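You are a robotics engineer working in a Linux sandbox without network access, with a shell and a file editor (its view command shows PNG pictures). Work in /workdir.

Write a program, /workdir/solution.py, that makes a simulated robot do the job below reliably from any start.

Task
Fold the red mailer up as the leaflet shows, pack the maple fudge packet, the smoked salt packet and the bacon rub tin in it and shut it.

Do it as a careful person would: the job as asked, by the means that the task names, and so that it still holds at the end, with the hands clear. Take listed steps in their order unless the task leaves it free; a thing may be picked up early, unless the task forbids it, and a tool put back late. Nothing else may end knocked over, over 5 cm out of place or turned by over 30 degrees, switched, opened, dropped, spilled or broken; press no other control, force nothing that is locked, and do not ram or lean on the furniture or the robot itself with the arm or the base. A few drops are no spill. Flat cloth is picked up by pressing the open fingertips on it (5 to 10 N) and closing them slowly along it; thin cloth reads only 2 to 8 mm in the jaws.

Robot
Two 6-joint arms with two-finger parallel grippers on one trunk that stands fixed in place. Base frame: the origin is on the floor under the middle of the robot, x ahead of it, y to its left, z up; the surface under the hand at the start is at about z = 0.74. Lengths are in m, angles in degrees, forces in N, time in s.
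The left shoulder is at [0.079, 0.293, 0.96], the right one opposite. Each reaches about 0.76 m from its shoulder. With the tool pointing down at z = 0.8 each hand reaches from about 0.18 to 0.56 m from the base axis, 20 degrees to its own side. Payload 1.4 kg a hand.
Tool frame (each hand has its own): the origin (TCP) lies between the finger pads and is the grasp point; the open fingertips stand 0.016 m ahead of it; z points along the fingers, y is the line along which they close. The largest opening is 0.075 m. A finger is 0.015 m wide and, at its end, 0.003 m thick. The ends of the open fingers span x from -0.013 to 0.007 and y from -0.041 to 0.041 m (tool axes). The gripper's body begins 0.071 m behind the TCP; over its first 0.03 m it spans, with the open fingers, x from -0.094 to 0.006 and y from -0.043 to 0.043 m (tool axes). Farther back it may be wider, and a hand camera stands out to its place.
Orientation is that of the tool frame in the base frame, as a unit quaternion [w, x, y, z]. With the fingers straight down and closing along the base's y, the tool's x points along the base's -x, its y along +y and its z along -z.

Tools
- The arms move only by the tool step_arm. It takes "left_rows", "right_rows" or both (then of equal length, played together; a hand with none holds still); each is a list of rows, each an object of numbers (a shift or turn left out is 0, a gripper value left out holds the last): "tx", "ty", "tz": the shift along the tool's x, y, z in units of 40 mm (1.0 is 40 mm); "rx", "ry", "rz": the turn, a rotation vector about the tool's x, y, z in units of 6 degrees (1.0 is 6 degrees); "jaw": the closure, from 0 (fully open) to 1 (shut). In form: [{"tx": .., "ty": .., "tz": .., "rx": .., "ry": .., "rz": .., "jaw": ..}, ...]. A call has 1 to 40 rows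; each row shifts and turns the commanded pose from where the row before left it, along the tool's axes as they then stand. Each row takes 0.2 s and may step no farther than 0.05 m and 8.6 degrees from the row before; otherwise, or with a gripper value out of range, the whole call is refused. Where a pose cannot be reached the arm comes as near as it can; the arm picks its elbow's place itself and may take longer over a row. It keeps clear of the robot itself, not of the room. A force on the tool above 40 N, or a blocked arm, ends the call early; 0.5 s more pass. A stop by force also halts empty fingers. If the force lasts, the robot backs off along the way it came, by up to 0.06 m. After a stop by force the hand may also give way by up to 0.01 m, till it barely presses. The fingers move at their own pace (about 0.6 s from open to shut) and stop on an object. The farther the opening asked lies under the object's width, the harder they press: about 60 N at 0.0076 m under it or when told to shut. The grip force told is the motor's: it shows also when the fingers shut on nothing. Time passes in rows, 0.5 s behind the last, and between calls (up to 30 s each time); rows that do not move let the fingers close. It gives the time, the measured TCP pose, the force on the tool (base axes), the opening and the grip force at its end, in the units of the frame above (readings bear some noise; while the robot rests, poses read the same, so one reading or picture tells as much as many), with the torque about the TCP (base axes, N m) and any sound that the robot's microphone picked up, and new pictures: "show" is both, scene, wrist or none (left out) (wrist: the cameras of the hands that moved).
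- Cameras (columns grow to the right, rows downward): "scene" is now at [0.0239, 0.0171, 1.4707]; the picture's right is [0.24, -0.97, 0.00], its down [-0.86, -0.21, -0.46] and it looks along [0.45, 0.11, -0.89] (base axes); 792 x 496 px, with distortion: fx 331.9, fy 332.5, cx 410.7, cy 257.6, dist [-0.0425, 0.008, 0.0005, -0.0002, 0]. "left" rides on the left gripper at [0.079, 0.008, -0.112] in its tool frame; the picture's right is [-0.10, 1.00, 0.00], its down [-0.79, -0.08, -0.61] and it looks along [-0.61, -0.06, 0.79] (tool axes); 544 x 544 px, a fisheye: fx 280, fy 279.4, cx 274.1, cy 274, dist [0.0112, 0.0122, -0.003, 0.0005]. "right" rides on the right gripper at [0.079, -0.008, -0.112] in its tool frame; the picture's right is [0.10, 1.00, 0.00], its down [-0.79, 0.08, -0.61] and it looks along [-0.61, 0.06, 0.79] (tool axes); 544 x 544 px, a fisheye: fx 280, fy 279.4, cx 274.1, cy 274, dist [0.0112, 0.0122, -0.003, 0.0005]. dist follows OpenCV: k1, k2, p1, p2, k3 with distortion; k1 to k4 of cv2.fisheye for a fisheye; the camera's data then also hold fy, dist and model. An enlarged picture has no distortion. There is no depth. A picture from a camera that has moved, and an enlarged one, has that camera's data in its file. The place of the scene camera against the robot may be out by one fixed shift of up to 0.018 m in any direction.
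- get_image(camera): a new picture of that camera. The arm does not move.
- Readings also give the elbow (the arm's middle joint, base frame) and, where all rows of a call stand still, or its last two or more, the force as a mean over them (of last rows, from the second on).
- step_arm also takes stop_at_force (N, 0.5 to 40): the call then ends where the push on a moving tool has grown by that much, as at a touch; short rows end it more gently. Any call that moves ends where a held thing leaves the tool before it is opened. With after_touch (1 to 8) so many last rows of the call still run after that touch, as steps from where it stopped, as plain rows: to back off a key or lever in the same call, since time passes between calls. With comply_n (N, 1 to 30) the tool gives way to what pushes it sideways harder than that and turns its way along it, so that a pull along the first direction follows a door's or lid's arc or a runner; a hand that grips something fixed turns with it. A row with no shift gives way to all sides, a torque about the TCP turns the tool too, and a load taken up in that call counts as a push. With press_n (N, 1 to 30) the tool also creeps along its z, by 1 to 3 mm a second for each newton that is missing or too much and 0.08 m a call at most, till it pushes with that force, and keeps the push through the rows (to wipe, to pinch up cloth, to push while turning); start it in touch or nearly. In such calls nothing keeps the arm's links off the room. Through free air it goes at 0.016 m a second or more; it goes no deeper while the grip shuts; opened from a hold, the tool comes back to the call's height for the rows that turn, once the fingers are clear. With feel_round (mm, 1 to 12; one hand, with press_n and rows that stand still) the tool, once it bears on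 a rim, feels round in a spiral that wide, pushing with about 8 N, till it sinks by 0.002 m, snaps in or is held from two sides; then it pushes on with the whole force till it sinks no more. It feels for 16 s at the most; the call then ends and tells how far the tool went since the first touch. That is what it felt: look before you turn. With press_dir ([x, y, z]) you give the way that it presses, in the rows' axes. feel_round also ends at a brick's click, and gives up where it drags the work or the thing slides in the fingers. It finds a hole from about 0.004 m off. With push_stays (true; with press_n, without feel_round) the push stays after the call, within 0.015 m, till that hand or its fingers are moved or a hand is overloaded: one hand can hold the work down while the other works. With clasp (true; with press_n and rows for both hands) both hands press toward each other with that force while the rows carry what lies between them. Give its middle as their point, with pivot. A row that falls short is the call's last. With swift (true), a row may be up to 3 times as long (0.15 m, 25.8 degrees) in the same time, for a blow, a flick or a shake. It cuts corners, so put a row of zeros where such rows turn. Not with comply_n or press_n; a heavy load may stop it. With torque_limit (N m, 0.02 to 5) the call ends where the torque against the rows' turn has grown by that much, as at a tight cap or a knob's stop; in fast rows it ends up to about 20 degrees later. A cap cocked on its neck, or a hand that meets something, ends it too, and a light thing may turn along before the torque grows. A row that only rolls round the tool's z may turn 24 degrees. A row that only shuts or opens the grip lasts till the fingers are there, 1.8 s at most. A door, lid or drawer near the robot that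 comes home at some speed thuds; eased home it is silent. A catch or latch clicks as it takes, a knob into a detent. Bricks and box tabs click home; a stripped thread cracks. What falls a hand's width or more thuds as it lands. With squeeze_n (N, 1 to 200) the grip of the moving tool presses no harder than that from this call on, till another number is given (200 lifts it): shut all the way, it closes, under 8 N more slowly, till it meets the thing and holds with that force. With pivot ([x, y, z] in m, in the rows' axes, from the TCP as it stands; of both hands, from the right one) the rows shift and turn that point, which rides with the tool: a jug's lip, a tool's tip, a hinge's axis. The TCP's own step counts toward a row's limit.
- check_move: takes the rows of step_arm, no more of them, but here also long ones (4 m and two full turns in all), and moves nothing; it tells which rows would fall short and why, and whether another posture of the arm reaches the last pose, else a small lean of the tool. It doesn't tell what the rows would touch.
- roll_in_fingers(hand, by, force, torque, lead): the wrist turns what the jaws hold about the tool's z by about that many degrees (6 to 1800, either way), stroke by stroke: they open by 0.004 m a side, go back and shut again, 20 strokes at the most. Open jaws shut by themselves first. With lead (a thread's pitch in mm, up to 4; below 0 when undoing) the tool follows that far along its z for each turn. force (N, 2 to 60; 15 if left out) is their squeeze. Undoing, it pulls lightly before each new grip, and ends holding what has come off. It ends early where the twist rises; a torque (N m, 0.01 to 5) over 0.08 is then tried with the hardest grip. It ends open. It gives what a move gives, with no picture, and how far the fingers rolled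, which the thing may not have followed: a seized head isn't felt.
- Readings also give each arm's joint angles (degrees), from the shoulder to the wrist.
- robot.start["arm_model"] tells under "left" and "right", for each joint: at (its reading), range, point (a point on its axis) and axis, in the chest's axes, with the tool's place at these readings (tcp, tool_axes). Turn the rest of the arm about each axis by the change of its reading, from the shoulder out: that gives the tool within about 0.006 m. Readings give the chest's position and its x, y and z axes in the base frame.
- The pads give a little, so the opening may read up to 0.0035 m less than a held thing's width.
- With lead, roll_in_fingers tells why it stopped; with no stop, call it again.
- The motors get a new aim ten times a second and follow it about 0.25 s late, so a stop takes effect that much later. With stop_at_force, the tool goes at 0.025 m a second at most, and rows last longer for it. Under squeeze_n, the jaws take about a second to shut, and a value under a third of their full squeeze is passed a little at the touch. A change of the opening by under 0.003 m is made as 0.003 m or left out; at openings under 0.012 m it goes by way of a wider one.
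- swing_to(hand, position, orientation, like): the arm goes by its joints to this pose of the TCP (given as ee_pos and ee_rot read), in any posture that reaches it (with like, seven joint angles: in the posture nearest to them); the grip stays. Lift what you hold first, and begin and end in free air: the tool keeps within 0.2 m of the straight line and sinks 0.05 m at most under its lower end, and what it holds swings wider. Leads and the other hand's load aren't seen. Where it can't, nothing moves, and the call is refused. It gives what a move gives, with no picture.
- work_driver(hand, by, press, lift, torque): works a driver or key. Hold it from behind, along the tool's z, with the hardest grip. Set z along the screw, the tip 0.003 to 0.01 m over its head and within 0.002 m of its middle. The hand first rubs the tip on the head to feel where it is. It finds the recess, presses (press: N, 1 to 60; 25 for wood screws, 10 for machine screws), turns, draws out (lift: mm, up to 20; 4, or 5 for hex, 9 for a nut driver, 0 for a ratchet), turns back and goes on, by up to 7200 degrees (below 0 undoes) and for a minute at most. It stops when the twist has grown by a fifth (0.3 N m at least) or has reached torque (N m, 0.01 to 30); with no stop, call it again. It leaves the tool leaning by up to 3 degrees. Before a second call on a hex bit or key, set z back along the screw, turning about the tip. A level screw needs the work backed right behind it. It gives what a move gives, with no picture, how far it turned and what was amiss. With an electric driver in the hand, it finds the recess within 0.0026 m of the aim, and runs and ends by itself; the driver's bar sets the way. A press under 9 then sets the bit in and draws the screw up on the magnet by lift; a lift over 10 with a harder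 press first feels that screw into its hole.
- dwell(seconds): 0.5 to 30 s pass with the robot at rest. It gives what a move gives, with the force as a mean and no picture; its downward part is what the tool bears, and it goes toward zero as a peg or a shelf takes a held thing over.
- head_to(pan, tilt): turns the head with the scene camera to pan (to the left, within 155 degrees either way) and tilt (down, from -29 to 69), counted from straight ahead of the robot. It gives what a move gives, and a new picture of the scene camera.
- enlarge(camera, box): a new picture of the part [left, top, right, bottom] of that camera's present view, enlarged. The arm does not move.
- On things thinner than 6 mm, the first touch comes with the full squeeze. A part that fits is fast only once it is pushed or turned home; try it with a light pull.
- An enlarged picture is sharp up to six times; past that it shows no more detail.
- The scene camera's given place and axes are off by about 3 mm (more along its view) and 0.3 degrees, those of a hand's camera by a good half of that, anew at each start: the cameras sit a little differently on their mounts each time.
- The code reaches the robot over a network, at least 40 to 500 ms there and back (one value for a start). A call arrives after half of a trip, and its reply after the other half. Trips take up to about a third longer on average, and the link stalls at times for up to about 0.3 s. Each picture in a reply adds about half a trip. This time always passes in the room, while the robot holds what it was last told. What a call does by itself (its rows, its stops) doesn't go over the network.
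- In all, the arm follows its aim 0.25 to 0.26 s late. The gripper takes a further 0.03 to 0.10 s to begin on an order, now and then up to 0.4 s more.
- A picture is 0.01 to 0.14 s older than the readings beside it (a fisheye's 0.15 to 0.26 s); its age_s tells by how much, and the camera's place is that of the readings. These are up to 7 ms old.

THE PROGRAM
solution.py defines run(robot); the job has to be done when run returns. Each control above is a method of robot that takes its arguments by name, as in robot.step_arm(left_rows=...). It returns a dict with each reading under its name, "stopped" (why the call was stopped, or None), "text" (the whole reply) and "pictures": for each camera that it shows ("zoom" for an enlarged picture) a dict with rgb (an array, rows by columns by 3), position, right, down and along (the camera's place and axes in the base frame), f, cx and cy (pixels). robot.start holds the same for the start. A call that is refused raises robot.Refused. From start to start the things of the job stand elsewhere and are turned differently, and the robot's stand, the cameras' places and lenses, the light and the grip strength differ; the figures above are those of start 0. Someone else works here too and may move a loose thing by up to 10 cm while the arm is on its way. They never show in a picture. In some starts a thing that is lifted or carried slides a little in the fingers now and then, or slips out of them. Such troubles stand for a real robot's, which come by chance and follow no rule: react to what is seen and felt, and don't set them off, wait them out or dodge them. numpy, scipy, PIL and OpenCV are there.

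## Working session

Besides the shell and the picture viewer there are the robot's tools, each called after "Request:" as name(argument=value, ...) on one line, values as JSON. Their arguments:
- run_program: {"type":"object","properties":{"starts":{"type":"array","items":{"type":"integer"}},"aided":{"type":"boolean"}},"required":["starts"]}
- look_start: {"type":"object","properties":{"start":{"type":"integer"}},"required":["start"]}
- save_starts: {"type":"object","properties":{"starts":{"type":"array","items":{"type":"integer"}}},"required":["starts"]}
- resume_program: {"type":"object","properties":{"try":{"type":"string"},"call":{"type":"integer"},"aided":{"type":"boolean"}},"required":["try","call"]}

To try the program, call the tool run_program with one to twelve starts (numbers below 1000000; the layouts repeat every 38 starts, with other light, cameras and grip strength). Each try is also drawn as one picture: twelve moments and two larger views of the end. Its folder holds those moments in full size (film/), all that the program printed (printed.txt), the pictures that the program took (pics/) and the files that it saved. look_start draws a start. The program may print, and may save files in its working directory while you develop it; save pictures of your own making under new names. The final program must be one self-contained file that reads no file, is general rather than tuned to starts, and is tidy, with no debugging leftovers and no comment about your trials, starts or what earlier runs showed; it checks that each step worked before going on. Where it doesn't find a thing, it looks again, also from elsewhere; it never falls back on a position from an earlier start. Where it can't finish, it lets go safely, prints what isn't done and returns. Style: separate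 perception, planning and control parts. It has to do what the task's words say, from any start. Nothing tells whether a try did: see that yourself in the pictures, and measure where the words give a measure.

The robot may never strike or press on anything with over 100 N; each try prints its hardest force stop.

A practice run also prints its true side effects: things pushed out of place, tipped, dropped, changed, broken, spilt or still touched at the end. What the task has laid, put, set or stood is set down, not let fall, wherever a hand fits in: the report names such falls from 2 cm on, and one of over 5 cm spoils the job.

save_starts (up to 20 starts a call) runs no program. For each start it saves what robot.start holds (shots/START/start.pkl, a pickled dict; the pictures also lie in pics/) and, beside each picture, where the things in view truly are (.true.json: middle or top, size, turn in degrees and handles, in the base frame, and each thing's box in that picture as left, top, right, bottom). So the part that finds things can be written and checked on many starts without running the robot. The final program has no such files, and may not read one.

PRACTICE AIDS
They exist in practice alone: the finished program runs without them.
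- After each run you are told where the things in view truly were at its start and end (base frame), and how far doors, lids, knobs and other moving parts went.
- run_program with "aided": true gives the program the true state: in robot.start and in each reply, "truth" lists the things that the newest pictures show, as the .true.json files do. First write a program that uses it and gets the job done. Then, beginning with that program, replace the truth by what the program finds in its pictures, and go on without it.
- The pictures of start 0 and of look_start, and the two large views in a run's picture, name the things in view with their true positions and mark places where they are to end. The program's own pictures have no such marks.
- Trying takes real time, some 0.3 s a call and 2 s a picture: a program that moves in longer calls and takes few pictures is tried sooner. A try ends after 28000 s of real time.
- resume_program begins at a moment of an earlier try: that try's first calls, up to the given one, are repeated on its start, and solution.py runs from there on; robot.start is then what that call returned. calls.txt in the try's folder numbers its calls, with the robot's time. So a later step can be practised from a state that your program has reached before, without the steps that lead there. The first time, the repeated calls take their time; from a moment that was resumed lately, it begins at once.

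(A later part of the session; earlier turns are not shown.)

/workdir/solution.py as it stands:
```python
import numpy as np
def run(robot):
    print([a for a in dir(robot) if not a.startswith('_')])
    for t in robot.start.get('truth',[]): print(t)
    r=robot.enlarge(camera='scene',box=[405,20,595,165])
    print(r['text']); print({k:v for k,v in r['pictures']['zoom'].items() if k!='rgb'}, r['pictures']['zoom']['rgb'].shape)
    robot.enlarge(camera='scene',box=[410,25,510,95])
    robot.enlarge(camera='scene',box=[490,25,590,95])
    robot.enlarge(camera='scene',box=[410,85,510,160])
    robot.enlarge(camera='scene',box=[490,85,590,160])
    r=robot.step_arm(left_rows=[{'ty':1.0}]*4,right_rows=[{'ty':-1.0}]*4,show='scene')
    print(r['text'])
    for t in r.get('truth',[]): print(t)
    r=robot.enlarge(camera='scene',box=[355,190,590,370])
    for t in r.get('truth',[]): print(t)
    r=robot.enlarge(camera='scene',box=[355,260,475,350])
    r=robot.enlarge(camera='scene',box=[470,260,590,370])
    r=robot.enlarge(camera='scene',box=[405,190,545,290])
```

View /workdir/view/a.png

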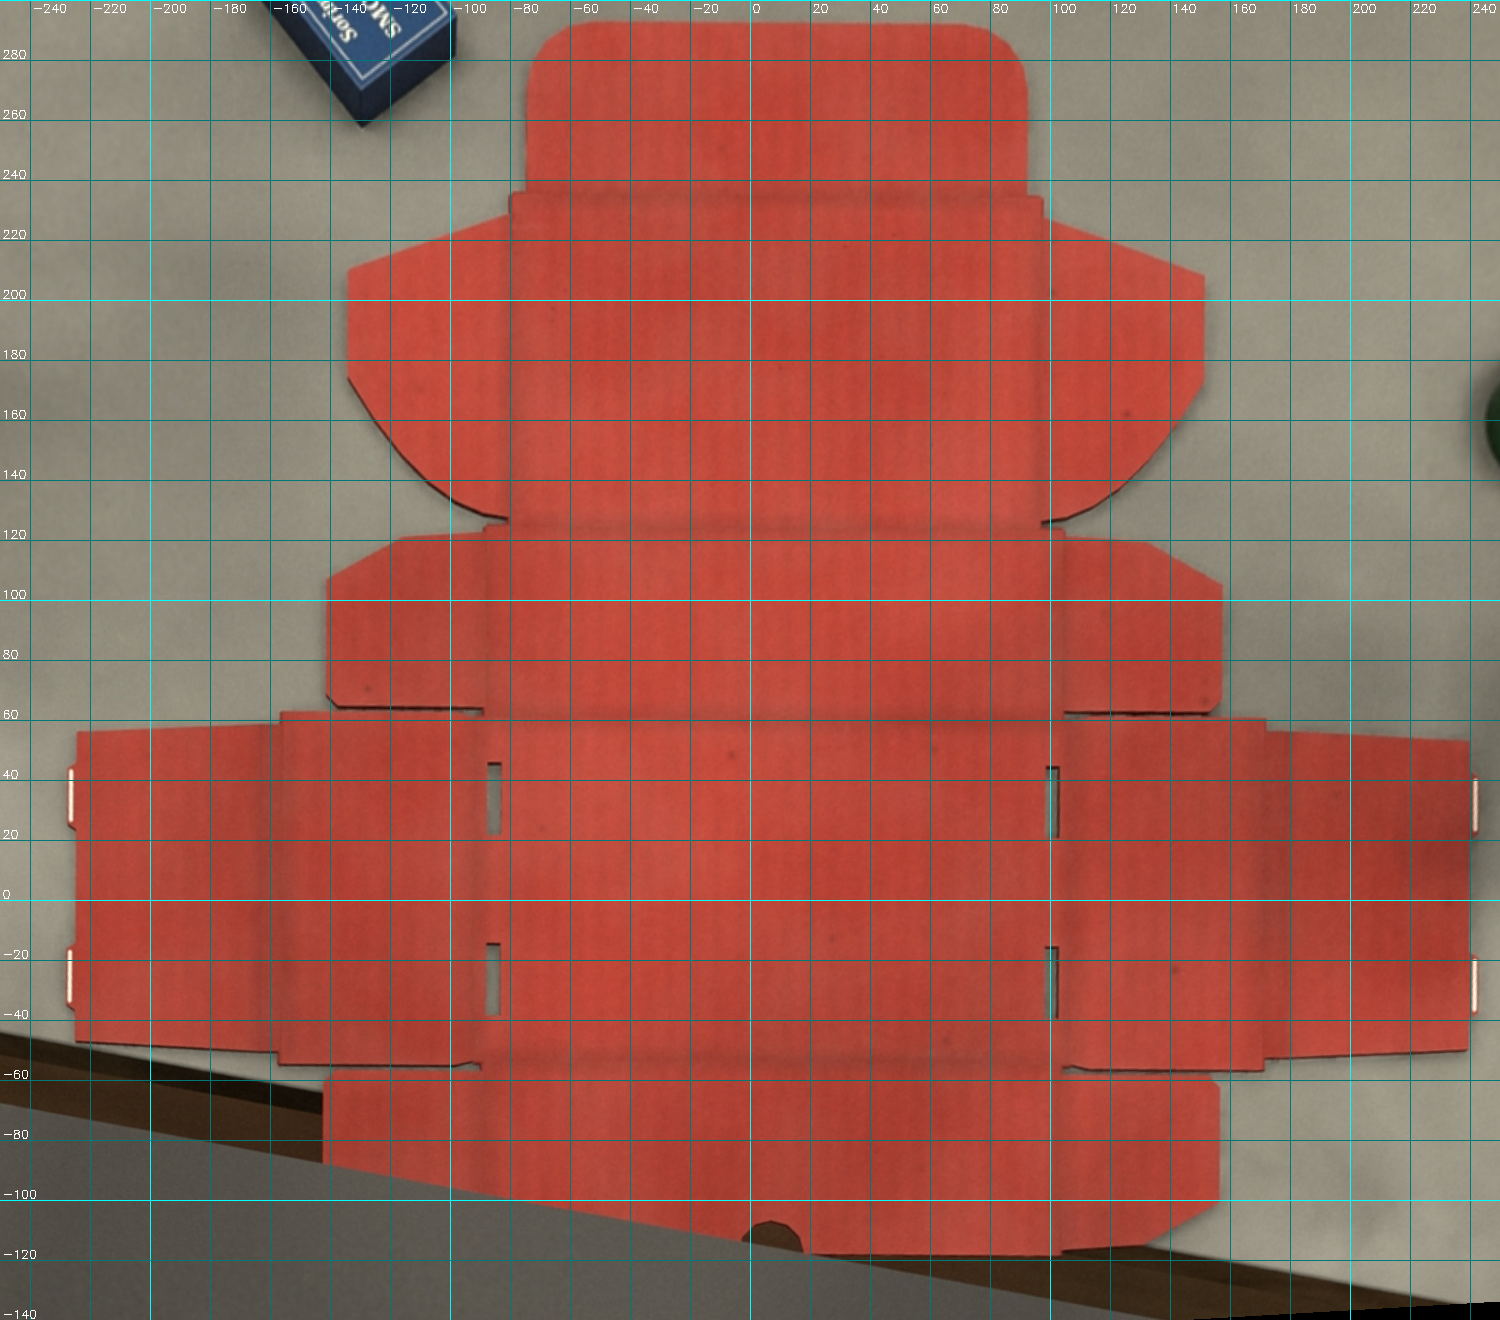

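```bash
cd /workdir; cat > dev/lib0.py <<'E'
import numpy as np, cv2, time, pickle
from scipy.spatial.transform import Rotation as Rot
np.set_printoptions(precision=4,suppress=True,linewidth=200)
def quat(q): return Rot.from_quat([q[1],q[2],q[3],q[0]]).as_matrix()
def pose(r,h): return np.array(r[h+'_ee_pos']),quat(r[h+'_ee_rot'])
def rv(v): return Rot.from_rotvec(np.radians(v)).as_matrix()
DOWN=np.diag([-1.,1,-1])
def rows_to(p0,R0,p1,R1,step=.03,ang=7,n=None):
    w=Rot.from_matrix(R0.T@R1).as_rotvec(degrees=True)
    n=n or max(1,int(np.ceil(max(np.linalg.norm(p1-p0)/step,np.linalg.norm(w)/ang))))
    out=[];R=R0
    for i in range(n):
        t=R.T@(p1-p0)/n/.04; r=w/n/6
        out.append(dict(tx=float(t[0]),ty=float(t[1]),tz=float(t[2]),rx=float(r[0]),ry=float(r[1]),rz=float(r[2]))); R=R@rv(w/n)
    return out
def show(r,h,tag=''):
    p,R=pose(r,h); print(tag,h,r['clock'],p,Rot.from_matrix(R@DOWN.T).as_rotvec(degrees=True).round(1),r[h+'_contact_force'],r[h+'_width'],r[h+'_joint angles'],r['stopped'])
def zoom_at(robot,cam,P,half):
    d=np.array(P)-cam['position']; z=d@cam['along']; u=cam['f']*(d@cam['right'])/z+cam['cx']; v=cam['f']*(d@cam['down'])/z+cam['cy']
    return robot.enlarge(camera='scene',box=[int(u-half*1.6),int(v-half),int(u+half*1.6),int(v+half)])
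E
cat dev/lib0.py - > solution.py <<'E'
def run(robot):
    t0=time.time()
    r=robot.start; cam=r['pictures']['scene']
    for i in range(4):
        r=robot.step_arm(left_rows=[{}],right_rows=[{}]); show(r,'left','zero')
    print(robot.check_move(left_rows=[{'tz':1}]))
    print(robot.check_move(left_rows=[{'tx':-20}]))
    for i in range(3):
        r=robot.step_arm(left_rows=[{'tz':1}]); show(r,'left','down')
        r=robot.step_arm(left_rows=[{'tz':-1}]); show(r,'left','up')
    for i in range(8):
        r=robot.step_arm(left_rows=[{'tx':-.05}]); show(r,'left','fw2mm')
    for i in range(8):
        r=robot.step_arm(left_rows=[{'tx':.05}]); show(r,'left','bk2mm')
    print(time.time()-t0)
    r=robot.step_arm(right_rows=[{'ty':-1}]*4)
    p,R=pose(r,'left')
    for k,(R1,j) in enumerate([(rv([0,0,-90])@DOWN,0),(rv([-60,0,0])@rv([0,0,-90])@DOWN,0),(rv([-60,0,0])@DOWN,0),(rv([-60,0,0])@DOWN,1),(rv([-60,0,0])@rv([0,0,-90])@DOWN,1)]):
        p1=np.array([.33,0.0,.98]); rows=rows_to(p,R,p1,R1); rows[0]['jaw']=j
        r=robot.step_arm(left_rows=rows+[{}]*3); show(r,'left','pose'); p,R=p1,R1
        z=zoom_at(robot,cam,p1-R1[:,2]*.07,70)
        pickle.dump((r,z),open(f'g{k}.pkl','wb'))
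    print(time.time()-t0)
E
```

```text
(no output)
```

Request:
run_program(starts=[0])

```text
start 0: the program ran to its end; ended at 39 s after 39 calls; force stops 0; side effects: none; picture: runs/004_start0/film.png
truly, at the start (base frame, m): red mailer middle [0.306, -0.05, 0.741], turned -80.0 degrees; maple fudge packet middle [0.357, 0.304, 0.749], turned 168.0 degrees; red mailer inside top [0.31, -0.049, 0.743], turned -80.0 degrees; smoked salt packet middle [0.566, 0.141, 0.749], turned 49.0 degrees; bacon rub tin middle [0.506, -0.276, 0.749], turned 109.0 degrees; red mailer right outer wall middle [0.329, -0.178, 0.741], turned to -0.0 degrees (shut 90.0, open 0.0); red mailer right back ear middle [0.412, -0.153, 0.741], turned to 0.0 degrees (shut 90.0, open 0.0); red mailer right wall top middle [0.335, -0.212, 0.741], turned to 0.0 degrees (shut 90.0, open 0.0); red mailer right inner wall middle [0.341, -0.246, 0.741], turned to 0.0 degrees (shut 90.0, open 0.0); red mailer left inner wall middle [0.27, 0.146, 0.741], turned to 0.0 degrees (shut 90.0, open 0.0); red mailer left back ear middle [0.37, 0.083, 0.741], turned to 0.0 degrees (shut 90.0, open 0.0); red mailer left wall top middle [0.276, 0.112, 0.741], turned to 0.0 degrees (shut 90.0, open 0.0); red mailer right front ear middle [0.242, -0.184, 0.741], turned to -0.0 degrees (shut 90.0, open 0.0); red mailer back wall middle [0.393, -0.034, 0.741], turned to -0.0 degrees (shut 90.0, open 0.0); red mailer left outer wall middle [0.283, 0.078, 0.741], turned to -0.0 degrees (shut 90.0, open 0.0); red mailer left lid wing middle [0.458, 0.089, 0.741], turned to 0.0 degrees (shut 90.0, open 0.0)
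truly, at the end (base frame, m): red mailer middle [0.306, -0.05, 0.741], turned -80.0 degrees; maple fudge packet middle [0.357, 0.304, 0.749], turned 168.0 degrees; red mailer inside top [0.31, -0.049, 0.743], turned -80.0 degrees; smoked salt packet middle [0.566, 0.141, 0.749], turned 49.0 degrees; bacon rub tin middle [0.506, -0.276, 0.749], turned 109.0 degrees; red mailer right inner wall middle [0.341, -0.246, 0.741], turned to 0.0 degrees (shut 90.0, open 0.0); red mailer right wall top middle [0.335, -0.212, 0.741], turned to 0.0 degrees (shut 90.0, open 0.0); red mailer back wall middle [0.393, -0.034, 0.741], turned to -0.0 degrees (shut 90.0, open 0.0); red mailer left outer wall middle [0.283, 0.078, 0.741], turned to -0.0 degrees (shut 90.0, open 0.0); red mailer left back ear middle [0.37, 0.083, 0.741], turned to 0.0 degrees (shut 90.0, open 0.0); red mailer right outer wall middle [0.329, -0.178, 0.741], turned to -0.0 degrees (shut 90.0, open 0.0); red mailer left wall top middle [0.276, 0.112, 0.741], turned to 0.0 degrees (shut 90.0, open 0.0); red mailer front wall middle [0.219, -0.066, 0.741], turned to -0.0 degrees (shut 90.0, open 0.0); red mailer left front ear middle [0.199, 0.053, 0.741], turned to -0.0 degrees (shut 90.0, open 0.0); red mailer right back ear middle [0.412, -0.153, 0.741], turned to 0.0 degrees (shut 90.0, open 0.0); red mailer right front ear middle [0.242, -0.184, 0.741], turned to -0.0 degrees (shut 90.0, open 0.0)
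truly, parts that move: red mailer right outer wall turns from 90 (shut) to 0 (open) degrees: -0 at the start, -0 to -0 on the way, -0 at the end; red mailer right back ear turns from 90 (shut) to 0 (open) degrees: 0 at the start, 0 to 0 on the way, 0 at the end; red mailer right wall top turns from 90 (shut) to 0 (open) degrees: 0 at the start, 0 to 0 on the way, 0 at the end; red mailer right inner wall turns from 90 (shut) to 0 (open) degrees: 0 at the start, 0 to 0 on the way, 0 at the end; red mailer left inner wall turns from 90 (shut) to 0 (open) degrees: 0 at the start, 0 to 0 on the way, 0 at the end; red mailer left back ear turns from 90 (shut) to 0 (open) degrees: 0 at the start, 0 to 0 on the way, 0 at the end; red mailer left wall top turns from 90 (shut) to 0 (open) degrees: 0 at the start, 0 to 0 on the way, 0 at the end; red mailer right front ear turns from 90 (shut) to 0 (open) degrees: -0 at the start, -0 to -0 on the way, -0 at the end
8, 21.0, 0.0, 87.3, 71.8, 90.7, 20.1] None
fw2mm left 10.5 [0.3603 0.1726 0.9477] [ 0.6 -0.5 -0.6] [-4.5, 1.4, -2.7] 0.075 [20.7, 21.0, 0.0, 86.8, 71.9, 90.7, 20.1] None
fw2mm left 11.3 [0.3626 0.1719 0.9506] [ 0.3 -0.9 -0.6] [-6.3, 1.9, -4.1] 0.075 [20.7, 21.0, 0.0, 86.1, 72.1, 90.7, 20.1] None
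fw2mm left 12.1 [0.3646 0.1711 0.9531] [ 0.2 -1.4 -0.6] [-7.1, 2.3, -3.2] 0.075 [20.6, 21.0, 0.0, 85.5, 72.3, 90.7, 20.0] None
fw2mm left 12.9 [0.3659 0.1708 0.9536] [ 0.2 -1.4 -0.6] [-9.2, 2.4, -2.8] 0.075 [20.6, 21.3, 0.0, 85.0, 72.4, 90.7, 20.0] None
fw2mm left 13.7 [0.3684 0.1703 0.9538] [ 0.2 -1.5 -0.6] [-8.6, 2.8, -3.8] 0.075 [20.6, 21.8, 0.0, 84.3, 72.6, 90.7, 20.0] None
fw2mm left 14.5 [0.3694 0.1702 0.9537] [ 0.2 -1.5 -0.6] [-9.1, 1.1, -3.2] 0.075 [20.6, 22.1, 0.0, 83.9, 72.7, 90.7, 20.0] None
bk2mm left 15.2 [0.3695 0.1702 0.9537] [ 0.2 -1.5 -0.6] [-6.2, 1.4, -2.9] 0.075 [20.5, 22.1, 0.0, 83.9, 72.8, 90.7, 20.0] None
bk2mm left 16.0 [0.3697 0.1701 0.9539] [ 0.2 -1.5 -0.6] [-1.5, -0.1, -0.5] 0.075 [20.6, 22.1, 0.0, 83.8, 72.7, 90.7, 20.0] None
bk2mm left 16.8 [0.3698 0.1699 0.9539] [ 0.2 -1.6 -0.6] [2.1, -0.8, 2.0] 0.075 [20.6, 22.1, 0.0, 83.8, 72.7, 90.7, 20.0] None
bk2mm left 17.6 [0.3677 0.1703 0.9521] [ 0.3 -1.1 -0.6] [3.5, -2.8, 1.3] 0.075 [20.6, 22.0, 0.0, 84.3, 72.7, 90.7, 20.0] None
bk2mm left 18.4 [0.3654 0.1713 0.9505] [ 0.5 -0.6 -0.6] [3.6, -1.6, 2.8] 0.075 [20.6, 22.0, 0.0, 84.8, 72.7, 90.7, 20.0] None
bk2mm left 19.2 [0.3625 0.172  0.9482] [ 0.7  0.  -0.6] [6.0, -3.0, 1.8] 0.075 [20.6, 22.0, 0.0, 85.5, 72.8, 90.7, 20.1] None
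bk2mm left 20.0 [0.3603 0.1721 0.9466] [ 0.9  0.3 -0.7] [8.9, -3.0, 1.0] 0.075 [20.8, 22.0, 0.0, 85.9, 72.8, 90.7, 20.1] None
bk2mm left 20.8 [0.3586 0.1726 0.946 ] [ 1.   0.7 -0.7] [7.8, -4.3, 1.5] 0.075 [20.8, 21.9, 0.0, 86.3, 72.8, 90.7, 20.1] None
26.532172679901123
pose left 26.0 [0.3274 0.0016 0.9886] [  0.3  -3.7 -88.9] [-8.2, 9.6, -4.6] 0.075 [52.2, 36.0, 0.0, 54.7, 85.9, 90.7, -36.8] None
pose left 29.1 [0.3298 0.0017 0.9783] [-45.2 -46.6 -81.9] [6.3, -3.7, 1.6] 0.075 [33.7, 1.8, 0.0, 117.6, 17.6, 45.0, -38.5] None
pose left 33.0 [ 0.3279 -0.0005  0.9927] [-60.3  -3.1  -2.2] [-0.3, 0.0, 3.0] 0.075 [27.0, 8.7, 0.0, 115.2, 15.8, 40.3, 43.9] None
pose left 35.0 [ 0.3278 -0.0006  0.992 ] [-60.3  -3.   -1.9] [-0.9, 0.4, 3.5] 0.0 [27.0, 8.8, 0.0, 115.2, 15.8, 40.3, 43.9] None
pose left 38.9 [0.3269 0.0009 0.9821] [-47.6 -46.5 -80.5] [3.8, -1.6, 0.5] 0.0 [33.3, 1.5, 0.0, 117.9, 16.8, 43.2, -36.5] None
52.130327463150024
```

```bash
cd /workdir; head -c 3500 runs/004_start0/printed.txt; ls runs/004_start0 runs/004_start0/pics; python3 -c "
import cv2,numpy as np,glob
ims=[cv2.imread(f) for f in sorted(glob.glob('runs/004_start0/pics/*zoom.png'))]
ims.append(ims[0]*0)
cv2.imwrite('view/a.png',np.vstack([np.hstack(ims[i:i+2]) for i in (0,2,4)]))
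"
```

```text
zero left 0.8 [0.3571 0.1728 0.9509] [ 0.5 -0.7 -0.7] [-0.3, -0.3, -0.6] 0.075 [20.9, 20.0, 0.0, 87.4, 72.0, 90.7, 20.1] None
zero left 1.6 [0.3571 0.1728 0.9509] [ 0.5 -0.7 -0.7] [0.3, -0.4, -0.4] 0.075 [20.9, 20.0, 0.0, 87.4, 72.0, 90.7, 20.1] None
zero left 2.4 [0.3571 0.1728 0.9509] [ 0.5 -0.7 -0.7] [0.0, 0.5, 0.2] 0.075 [20.9, 20.0, 0.0, 87.4, 72.0, 90.7, 20.1] None
zero left 3.2 [0.3571 0.1728 0.9509] [ 0.5 -0.7 -0.7] [0.3, 0.6, 0.8] 0.075 [20.9, 20.0, 0.0, 87.4, 72.0, 90.7, 20.1] None
{'stopped': None, 'text': 'every row is in reach', 'every row is in reach': '', 'pictures': {}}
{'stopped': None, 'text': 'left hand would fall short: row 1 (row 1: joint 4 at its end (1 is at the shoulder); short by 0.696 m and 0.0 degrees; no clear posture reaches the last pose from here)', 'left hand would fall short': 'row 1 (row 1: joint 4 at its end (1 is at the shoulder); short by 0.696 m and 0.0 degrees; no clear posture reaches the last pose from here)', 'pictures': {}}
down left 4.1 [0.355  0.1738 0.9194] [ 0.7 -0.1 -0.7] [-0.1, 0.1, 3.1] 0.075 [20.8, 21.0, 0.0, 93.5, 65.7, 90.7, 20.1] None
up left 4.9 [0.3662 0.1702 0.9449] [ 0.  -1.9 -0.6] [-1.0, 0.4, -2.5] 0.075 [20.7, 21.0, 0.0, 87.3, 69.9, 90.7, 20.1] None
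down left 5.8 [0.354  0.1749 0.9183] [ 0.8  0.2 -0.6] [-0.4, -0.3, 1.7] 0.075 [20.7, 21.1, 0.0, 93.6, 65.8, 90.7, 20.1] None
up left 6.5 [0.3639 0.1701 0.9439] [ 0.2 -1.5 -0.8] [0.5, 0.6, -1.7] 0.075 [20.9, 21.0, 0.0, 87.6, 70.0, 90.7, 20.1] None
down left 7.3 [0.3511 0.1741 0.9181] [ 1.   0.7 -0.8] [1.2, -1.0, 1.5] 0.075 [21.0, 21.1, 0.0, 93.8, 66.1, 90.7, 20.2] None
up left 8.1 [0.3631 0.1706 0.9437] [ 0.3 -1.3 -0.7] [1.1, 0.2, -2.0] 0.075 [20.8, 21.0, 0.0, 87.7, 70.2, 90.7, 20.1] None
fw2mm left 8.9 [0.3573 0.1732 0.9449] [ 0.8  0.2 -0.7] [-2.6, 1.3, -4.2] 0.075 [20.8, 21.0, 0.0, 87.7, 71.8, 90.7, 20.1] None
fw2mm left 9.7 [0.3587 0.1724 0.9462] [ 0.7 -0.2 -0.7] [-3.2, 0.9, -3.4] 0.075 [20.8, 21.0, 0.0, 87.3, 71.8, 90.7, 20.1] None
fw2mm left 10.5 [0.3603 0.1726 0.9477] [ 0.6 -0.5 -0.6] [-4.5, 1.4, -2.7] 0.075 [20.7, 21.0, 0.0, 86.8, 71.9, 90.7, 20.1] None
fw2mm left 11.3 [0.3626 0.1719 0.9506] [ 0.3 -0.9 -0.6] [-6.3, 1.9, -4.1] 0.075 [20.7, 21.0, 0.0, 86.1, 72.1, 90.7, 20.1] None
fw2mm left 12.1 [0.3646 0.1711 0.9531] [ 0.2 -1.4 -0.6] [-7.1, 2.3, -3.2] 0.075 [20.6, 21.0, 0.0, 85.5, 72.3, 90.7, 20.0] None
fw2mm left 12.9 [0.3659 0.1708 0.9536] [ 0.2 -1.4 -0.6] [-9.2, 2.4, -2.8] 0.075 [20.6, 21.3, 0.0, 85.0, 72.4, 90.7, 20.0] None
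fw2mm left 13.7 [0.3684 0.1703 0.9538] [ 0.2 -1.5 -0.6] [-8.6, 2.8, -3.8] 0.075 [20.6, 21.8, 0.0, 84.3, 72.6, 90.7, 20.0] None
fw2mm left 14.5 [0.3694 0.1702 0.9537] [ 0.2 -1.5 -0.6] [-9.1, 1.1, -3.2] 0.075 [20.6, 22.1, 0.0, 83.9, 72.7, 90.7, 20.0] None
bk2mm left 15.2 [0.3695 0.1702 0.9537] [ 0.2 -1.5 -0.6] [-6.2, 1.4, -2.9] 0.075 [20.5, 22.1, 0.0, 83.9, 72.8, 90.7, 20.0] None
bk2mm left 16.0 [0.3697 0.1701 0.9539] [ 0.2 -1.5 -0.6] [-1.5, -0.1, -0.5] 0.075 [20.6, 22.1, 0.0, 83.8, 72.7, 90.7, 20.0] None
bk2mm left 16.8 [0.3698 0.1699 0.9539] [ 0.2 -1.6 -0.6] [2.1, -0.8, 2.0] 0.075 [20.6, 22.1, 0.0, 83.8, 72.7, 90.7, 20.0] None
bk2mm left 17.6 [0.3677 0.1703 0.9521] [ 0.3 -1.1 -0.6] [3.5, -2.8, 1.3] 0.075 [20.6, 22.0, 0.0, 84.3, 72.7, 90.7, 20.0] None
bk2mm left 18.4 [0.3654 0.1713 0.9505] [ 0.5 -0.6 -0.6] [3.6, -1.6, 2.8] 0.075 [20.6, 22.0, 0.0, 84.8, 72.7, 90.7, 20.0] None
bk2mm left 19.2 [0.3625 0.172  0.9482] [ 0.7  0.  -0.6] [6.0, -3.0, 1.8] 0.075 [20.6, 22.0, 0.0, 85.5, 72.8, 90.7, 20.1] None
bk2mm runs/004_start0:
calls.txt
film
film.png
g0.pkl
g1.pkl
g2.pkl
g3.pkl
g4.pkl
pics
printed.txt
solution.py

runs/004_start0/pics:
000_left.json
000_left.png
000_right.json
000_right.png
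000_scene.json
000_scene.png
035_zoom.json
035_zoom.png
038_zoom.json
038_zoom.png
040_zoom.json
040_zoom.png
043_zoom.json
043_zoom.png
045_zoom.json
045_zoom.png
```

View /workdir/view/a.png

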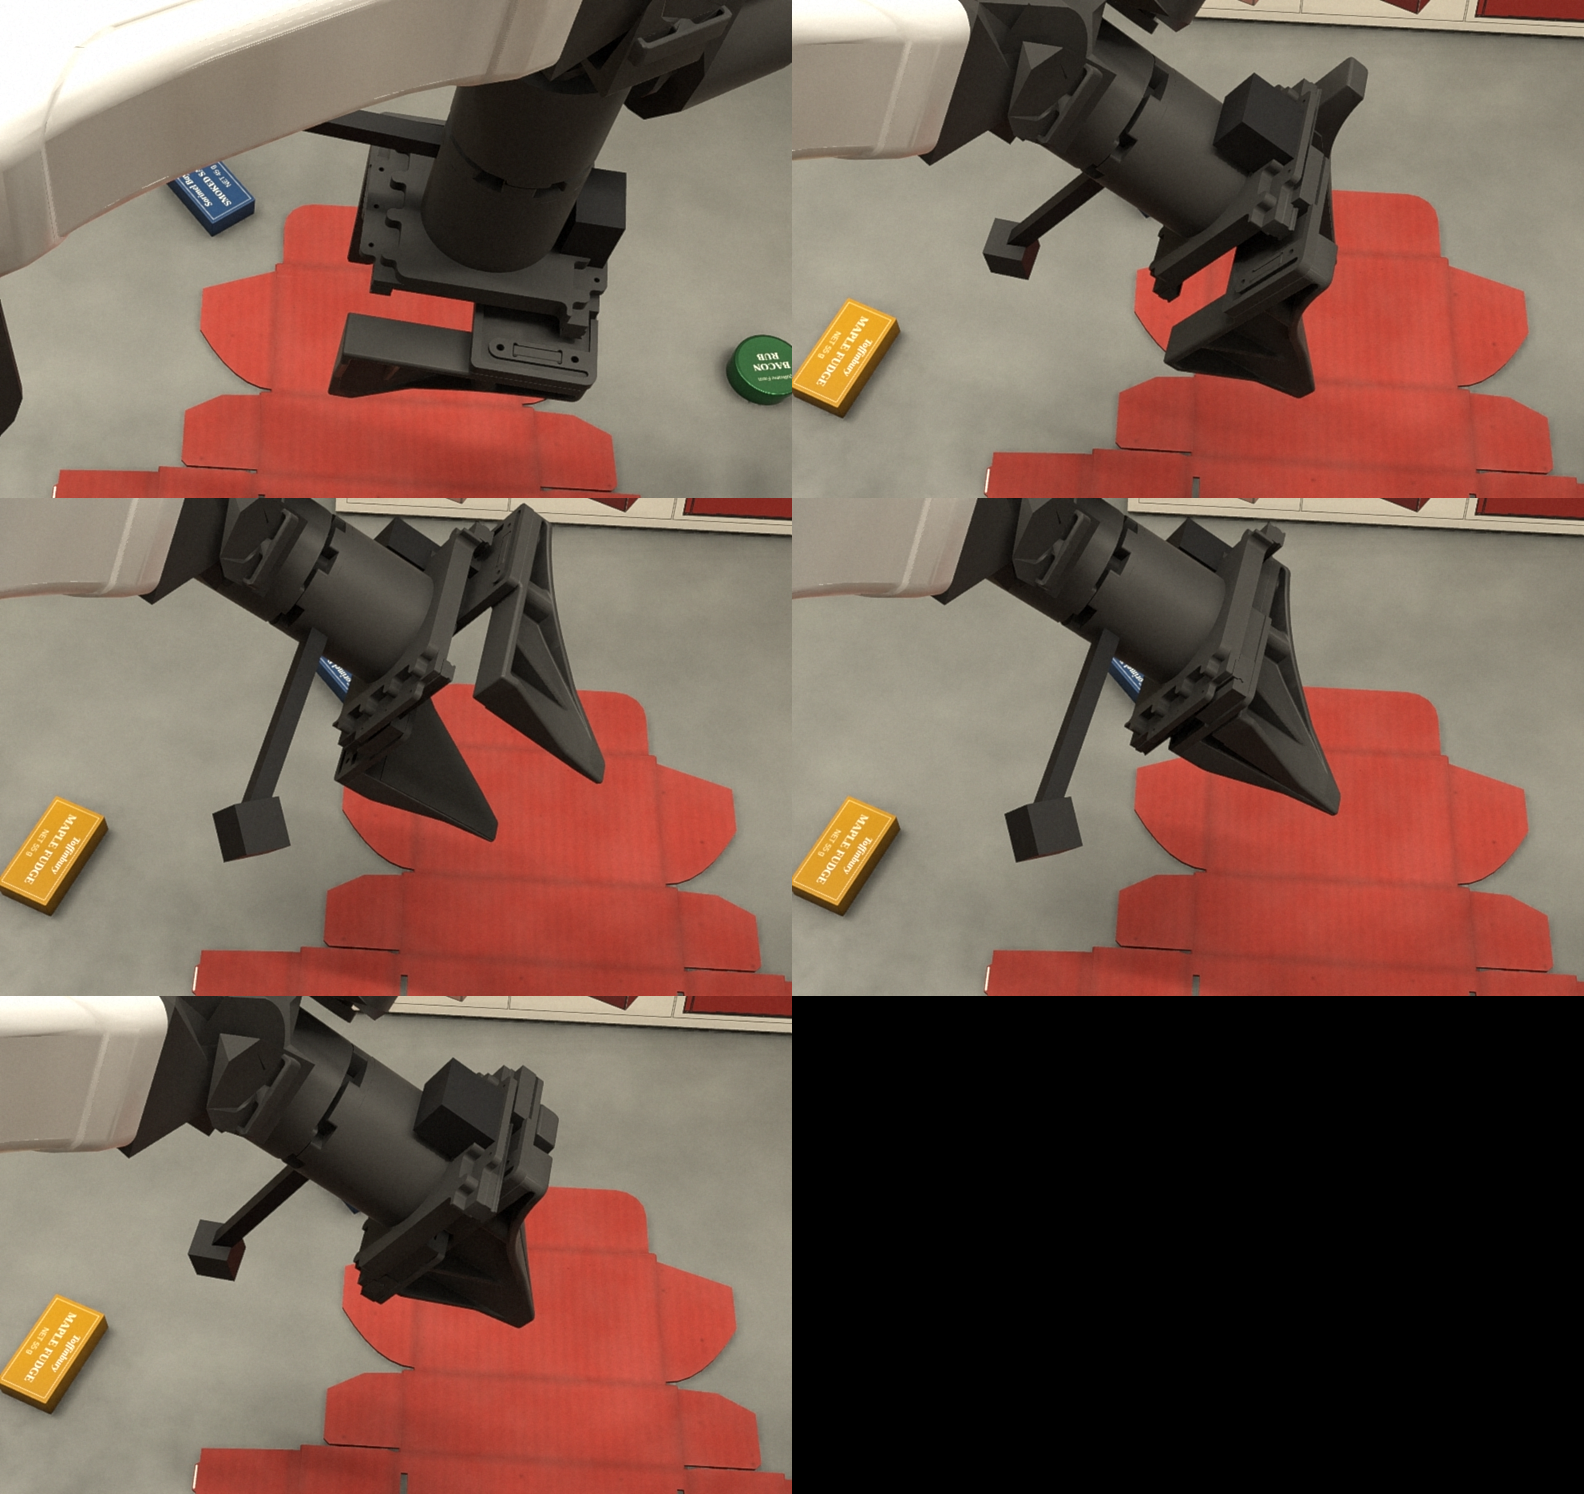

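```bash
cd /workdir; cat >> dev/lib0.py <<'E'
LOG=[]
class Bot:
    def __init__(s,robot):
        s.robot=robot; s.r=robot.start; s.cmd={h:pose(s.r,h) for h in('left','right')}; s.cam=s.r.get('pictures',{}).get('scene'); s.th={}; s.note(s.r)
    def note(s,r):
        for t in r.get('truth',[]): s.th[t['name'].replace('red mailer ','')]=t
    def box(s):
        m=s.th['red mailer']; s.Rb=rv([0,0,m['yaw']]); s.c=np.array(m['centre'][:2]+[.74]); return s.c,s.Rb
    def W(s,x,y,z): return s.c+s.Rb@np.array([x,y,z])/1000
    def go(s,step=.03,ang=7,wait=0,jaw={},tag='',**kw):
        rows={}
        for h in('left','right'):
            if h in kw:
                wp=kw.pop(h); wp=wp if isinstance(wp,list) else [wp]; p,R=s.cmd[h]; rr=[]
                for p1,R1 in wp: rr+=rows_to(p,R,p1,R1,step,ang); p,R=p1,R1
                s.cmd[h]=(p,R); rows[h]=rr
                if h in jaw: rr[0]['jaw']=jaw[h]
        n=max(map(len,rows.values()))+wait
        for h in rows: rows[h]+=[{}]*(n-len(rows[h]))
        for i in range(0,n,40):
            s.r=s.robot.step_arm(**{h+'_rows':rows[h][i:i+40] for h in rows},**kw); s.note(s.r)
            if s.r['stopped']: break
        for h in rows:
            if s.r['stopped']: s.cmd[h]=pose(s.r,h)
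            if tag: show(s.r,h,tag)
        if 'sound' in s.r['text']: print([l for l in s.r['text'].split('\n') if 'sound' in l])
        LOG.append((dict(s.cmd),s.r)); return s.r
    def look(s,P,half=70,tag=''):
        z=zoom_at(s.robot,s.cam,P,half); s.note(z)
        print(tag,{t['name'][11:]:t['now'] for t in z.get('truth',[]) if abs(t.get('now',0))>.5},s.th['red mailer']['centre'],s.th['red mailer']['yaw'],s.th['red mailer']['tilt'])
def tip(P,R,y=0.,x=-.003,z=.016): return (np.array(P)-R@[x,y,z],R)
E
cat dev/lib0.py - > solution.py <<'E'
def run(robot):
    b=Bot(robot); b.box(); W=b.W
    RL=rv([-20,0,0])@DOWN; RR=rv([25,0,0])@DOWN
    b.go(left=tip(W(-30,0,30),RL),right=tip(W(255,0,30),RR,-.039),jaw={'left':1},wait=2,tag='above')
    b.go(left=tip(W(-30,0,-20),RL),step=.005,wait=1,tag='hold')
    b.go(right=tip(W(255,0,-10),RR,-.039),step=.005,wait=1,tag='table')
    b.look(W(200,0,0),40)
    for x in (240,230,220):
        b.go(right=tip(W(x,0,-8),RR,-.039),step=.003,wait=1,tag='push'); b.look(W(200,0,0),40)
    for x,z in ((220,5),(218,15),(212,30),(200,50),(180,70),(150,85),(120,90),(90,90)):
        b.go(right=tip(W(x,0,z),RR,-.039),step=.003,wait=1,tag='lift'); b.look(W(150,0,30),60)
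    b.go(right=tip(W(150,0,160),RR,-.039),step=.01,wait=1,tag='off'); b.look(W(150,0,30),60)
    robot.dwell(seconds=10); b.look(W(150,0,30),60)
E
cat > dev/sheet.py <<'E'
import cv2,numpy as np,glob,sys
# usage: sheet.py run pattern [cols] [scale] [first] [last]
d=sorted(glob.glob(f'runs/{sys.argv[1]}*'))[-1]; fs=sorted(glob.glob(d+'/pics/*'+sys.argv[2]+'*.png'))
cols=int(sys.argv[3]) if len(sys.argv)>3 else 4; sc=float(sys.argv[4]) if len(sys.argv)>4 else .5
if len(sys.argv)>5: fs=fs[int(sys.argv[5]):int(sys.argv[6]) if len(sys.argv)>6 else None]
ims=[]
for f in fs:
    im=cv2.resize(cv2.imread(f),None,fx=sc,fy=sc,interpolation=cv2.INTER_AREA); cv2.putText(im,f.split('/')[-1][:-4],(3,14),0,.5,(0,255,255),1); ims.append(im)
H=max(i.shape[0] for i in ims);Wd=max(i.shape[1] for i in ims); rows=-(-len(ims)//cols)
o=np.zeros((rows*H,cols*Wd,3),np.uint8)
for k,i in enumerate(ims): o[k//cols*H:k//cols*H+i.shape[0],k%cols*Wd:k%cols*Wd+i.shape[1]]=i
cv2.imwrite('view/a.png',o); print(d,len(fs))
E
```

```text
(no output)
```

Request:
run_program(starts=[17], aided=true)

```text
start 17: the program ran to its end; ended at 49 s after 30 calls; force stops 0; side effects: gift box is still touched; picture: runs/005_start17/film.png
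truly, at the start (base frame, m): red mailer middle [0.456, 0.002, 0.741], turned -93.0 degrees; maple fudge packet middle [0.568, 0.217, 0.749], turned 133.0 degrees; red mailer inside top [0.46, 0.002, 0.743], turned -93.0 degrees; smoked salt packet middle [0.448, 0.338, 0.749], turned -59.0 degrees; bacon rub tin middle [0.681, -0.278, 0.749], turned 152.0 degrees; red mailer right front ear middle [0.364, -0.114, 0.741], turned to -0.0 degrees (shut 90.0, open 0.0); red mailer left front ear middle [0.375, 0.126, 0.741], turned to -0.0 degrees (shut 90.0, open 0.0); red mailer left inner wall middle [0.465, 0.201, 0.741], turned to 0.0 degrees (shut 90.0, open 0.0); red mailer left wall top middle [0.464, 0.167, 0.741], turned to 0.0 degrees (shut 90.0, open 0.0); red mailer front wall middle [0.369, 0.006, 0.741], turned to 0.0 degrees (shut 90.0, open 0.0); red mailer right outer wall middle [0.45, -0.128, 0.741], turned to -0.0 degrees (shut 90.0, open 0.0); red mailer right wall top middle [0.449, -0.163, 0.741], turned to 0.0 degrees (shut 90.0, open 0.0); red mailer left outer wall middle [0.462, 0.132, 0.741], turned to -0.0 degrees (shut 90.0, open 0.0); red mailer right inner wall middle [0.447, -0.197, 0.741], turned to 0.0 degrees (shut 90.0, open 0.0); red mailer right back ear middle [0.537, -0.122, 0.741], turned to 0.0 degrees (shut 90.0, open 0.0); red mailer left back ear middle [0.548, 0.118, 0.741], turned to 0.0 degrees (shut 90.0, open 0.0)
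truly, at the end (base frame, m): red mailer middle [0.456, 0.002, 0.741], turned -93.0 degrees; maple fudge packet middle [0.568, 0.217, 0.749], turned 133.0 degrees; red mailer inside top [0.46, 0.002, 0.743], turned -93.0 degrees; smoked salt packet middle [0.448, 0.338, 0.749], turned -59.0 degrees; bacon rub tin middle [0.681, -0.278, 0.749], turned 152.0 degrees; red mailer left outer wall middle [0.462, 0.132, 0.741], turned to 0.0 degrees (shut 90.0, open 0.0); red mailer back wall middle [0.544, -0.002, 0.741], turned to 0.0 degrees (shut 90.0, open 0.0); red mailer front wall middle [0.369, 0.006, 0.742], turned to 0.0 degrees (shut 90.0, open 0.0); red mailer left back ear middle [0.548, 0.118, 0.741], turned to 0.0 degrees (shut 90.0, open 0.0); red mailer left front ear middle [0.375, 0.126, 0.742], turned to 0.0 degrees (shut 90.0, open 0.0); red mailer left wall top middle [0.464, 0.167, 0.742], turned to -0.0 degrees (shut 90.0, open 0.0); red mailer left inner wall middle [0.466, 0.201, 0.742], turned to -0.0 degrees (shut 90.0, open 0.0); red mailer right outer wall middle [0.45, -0.128, 0.742], turned to 0.1 degrees (shut 90.0, open 0.0); red mailer lid middle [0.631, -0.006, 0.742], turned to -0.0 degrees (shut 90.0, open 0.0); red mailer right wall top middle [0.449, -0.163, 0.742], turned to -0.1 degrees (shut 90.0, open 0.0); red mailer right back ear middle [0.537, -0.122, 0.742], turned to 0.0 degrees (shut 90.0, open 0.0)
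truly, parts that move: red mailer right front ear turns from 90 (shut) to 0 (open) degrees: -0 at the start, -0 to -0 on the way, -0 at the end; red mailer left front ear turns from 90 (shut) to 0 (open) degrees: -0 at the start, -0 to -0 on the way, 0 at the end; red mailer left inner wall turns from 90 (shut) to 0 (open) degrees: 0 at the start, 0 to 0 on the way, -0 at the end; red mailer left wall top turns from 90 (shut) to 0 (open) degrees: 0 at the start, 0 to 0 on the way, -0 at the end; red mailer front wall turns from 90 (shut) to 0 (open) degrees: 0 at the start, 0 to 0 on the way, 0 at the end; red mailer right outer wall turns from 90 (shut) to 0 (open) degrees: -0 at the start, -0 to 0.1 on the way, 0.1 at the end; red mailer right wall top turns from 90 (shut) to 0 (open) degrees: 0 at the start, -0.1 to 0 on the way, -0.1 at the end; red mailer left outer wall turns from 90 (shut) to 0 (open) degrees: -0 at the start, -0 to -0 on the way, 0 at the end
  -0.3  -0.6] [-9.8, 5.6, 1.7] 0.0 [25.2, 55.0, 0.0, 69.9, 46.7, 73.2, 25.8] None
above right 3.3 [ 0.4325 -0.2242  0.8038] [24.   1.  -0.5] [-6.7, 1.5, 1.6] 0.0749 [1.1, 43.0, 0.0, 90.3, 47.2, 66.0, 1.5] None
hold left 6.3 [0.4603 0.038  0.7585] [-19.6  -1.2  -0.5] [-0.6, 1.0, 7.3] 0.0 [25.1, 59.0, 0.0, 69.8, 41.7, 72.8, 26.1] None
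table right 8.9 [ 0.4431 -0.2243  0.7718] [24.1 -0.6 -0.1] [-0.4, -0.7, 6.0] 0.0749 [1.0, 47.4, 0.0, 90.2, 41.3, 66.0, 1.4] None
 {} [0.456, 0.002, 0.741] -93.0 0
push right 11.0 [ 0.4425 -0.2216  0.7719] [24.1 -0.5  0.1] [-0.5, -3.3, 5.2] 0.0749 [1.4, 47.4, 0.0, 90.2, 41.3, 65.9, 1.5] None
 {} [0.456, 0.002, 0.741] -93.0 0
push right 12.7 [ 0.4431 -0.2204  0.7712] [22.5 -0.5 -0.6] [-0.9, -6.4, 7.0] 0.0749 [2.1, 47.4, 0.0, 90.1, 41.2, 67.5, 2.9] None
 {} [0.456, 0.002, 0.741] -93.0 0
push right 14.5 [ 0.4427 -0.2191  0.7696] [20.4 -0.3 -0.6] [0.0, -7.7, 8.7] 0.0749 [3.0, 47.3, 0.0, 90.1, 41.1, 69.6, 3.9] None
 {} [0.456, 0.002, 0.741] -93.0 0
lift right 16.4 [ 0.4389 -0.1962  0.7734] [23.1  0.5  0.7] [1.0, -1.0, 0.1] 0.0749 [5.3, 47.2, 0.0, 90.0, 41.1, 66.9, 4.8] None
 {} [0.456, 0.002, 0.741] -93.0 0
lift right 18.1 [ 0.4389 -0.196   0.7736] [23.2  0.5  0.6] [0.5, -1.7, -2.6] 0.0749 [5.3, 47.2, 0.0, 90.0, 41.1, 66.9, 5.0] None
 {} [0.456, 0.002, 0.741] -93.0 0
lift right 20.2 [ 0.4345 -0.1887  0.7852] [23.9  1.5  0.1] [-0.6, -1.7, -3.7] 0.0749 [6.0, 46.1, 0.0, 89.6, 43.4, 66.1, 6.1] None
 {} [0.456, 0.002, 0.741] -93.0 0
lift right 22.8 [ 0.4358 -0.1772  0.8031] [23.9  1.6  0. ] [-0.3, -0.8, -4.0] 0.0749 [7.5, 44.4, 0.0, 88.1, 46.0, 66.1, 7.8] None
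 {} [0.456, 0.002, 0.741] -93.0 0
lift right 25.7 [ 0.4385 -0.1552  0.8239] [24.1  1.6  0. ] [0.0, -0.7, -4.7] 0.0749 [10.2, 43.2, 0.0, 85.0, 49.0, 66.0, 10.8] None
 {} [0.456, 0.002, 0.741] -93.0 0
lift right 29.0 [ 0.4414 -0.124   0.8406] [24.5  1.4  0.1] [-1.2, -0.8, -3.2] 0.0749 [14.0, 43.0, 0.0, 81.3, 50.8, 65.9, 14.9] None
 {} [0.456, 0.002, 0.741] -93.0 0
lift right 32.1 [ 0.4451 -0.0931  0.8561] [25.2  0.3  0.5] [-5.0, -2.1, -2.6] 0.0749 [17.6, 43.0, 0.0, 77.7, 51.6, 65.9, 18.8] None
 {} [0.456, 0.002, 0.741] -93.0 0
lift right 35.0 [ 0.4482 -0.0608  0.8679] [26.1 -0.8  0.8] [-9.8, -4.3, -1.0] 0.0749 [21.1, 43.8, 0.0, 73.8, 51.8, 66.0, 22.6] None
 {} [0.456, 0.002, 0.741] -93.0 0
off right 38.0 [ 0.4417 -0.117   0.9155] [24.2  2.1 -0.6] [-0.7, 0.9, -4.0] 0.0749 [14.9, 39.8, 0.0, 69.3, 66.2, 66.1, 16.5] None
 {} [0.456, 0.002, 0.741] -93.0 0
 {} [0.456, 0.002, 0.741] -93.0 0
```

```bash
cd /workdir; python3 dev/sheet.py 005 zoom 2 1 0 6; head -3 runs/005*/printed.txt
```

```text
runs/005_start17 6
above left 3.3 [0.4531 0.0418 0.7894] [-18.8  -0.3  -0.6] [-9.8, 5.6, 1.7] 0.0 [25.2, 55.0, 0.0, 69.9, 46.7, 73.2, 25.8] None
above right 3.3 [ 0.4325 -0.2242  0.8038] [24.   1.  -0.5] [-6.7, 1.5, 1.6] 0.0749 [1.1, 43.0, 0.0, 90.3, 47.2, 66.0, 1.5] None
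hold left 6.3 [0.4603 0.038  0.7585] [-19.6  -1.2  -0.5] [-0.6, 1.0, 7.3] 0.0 [25.1, 59.0, 0.0, 69.8, 41.7, 72.8, 26.1] None
```

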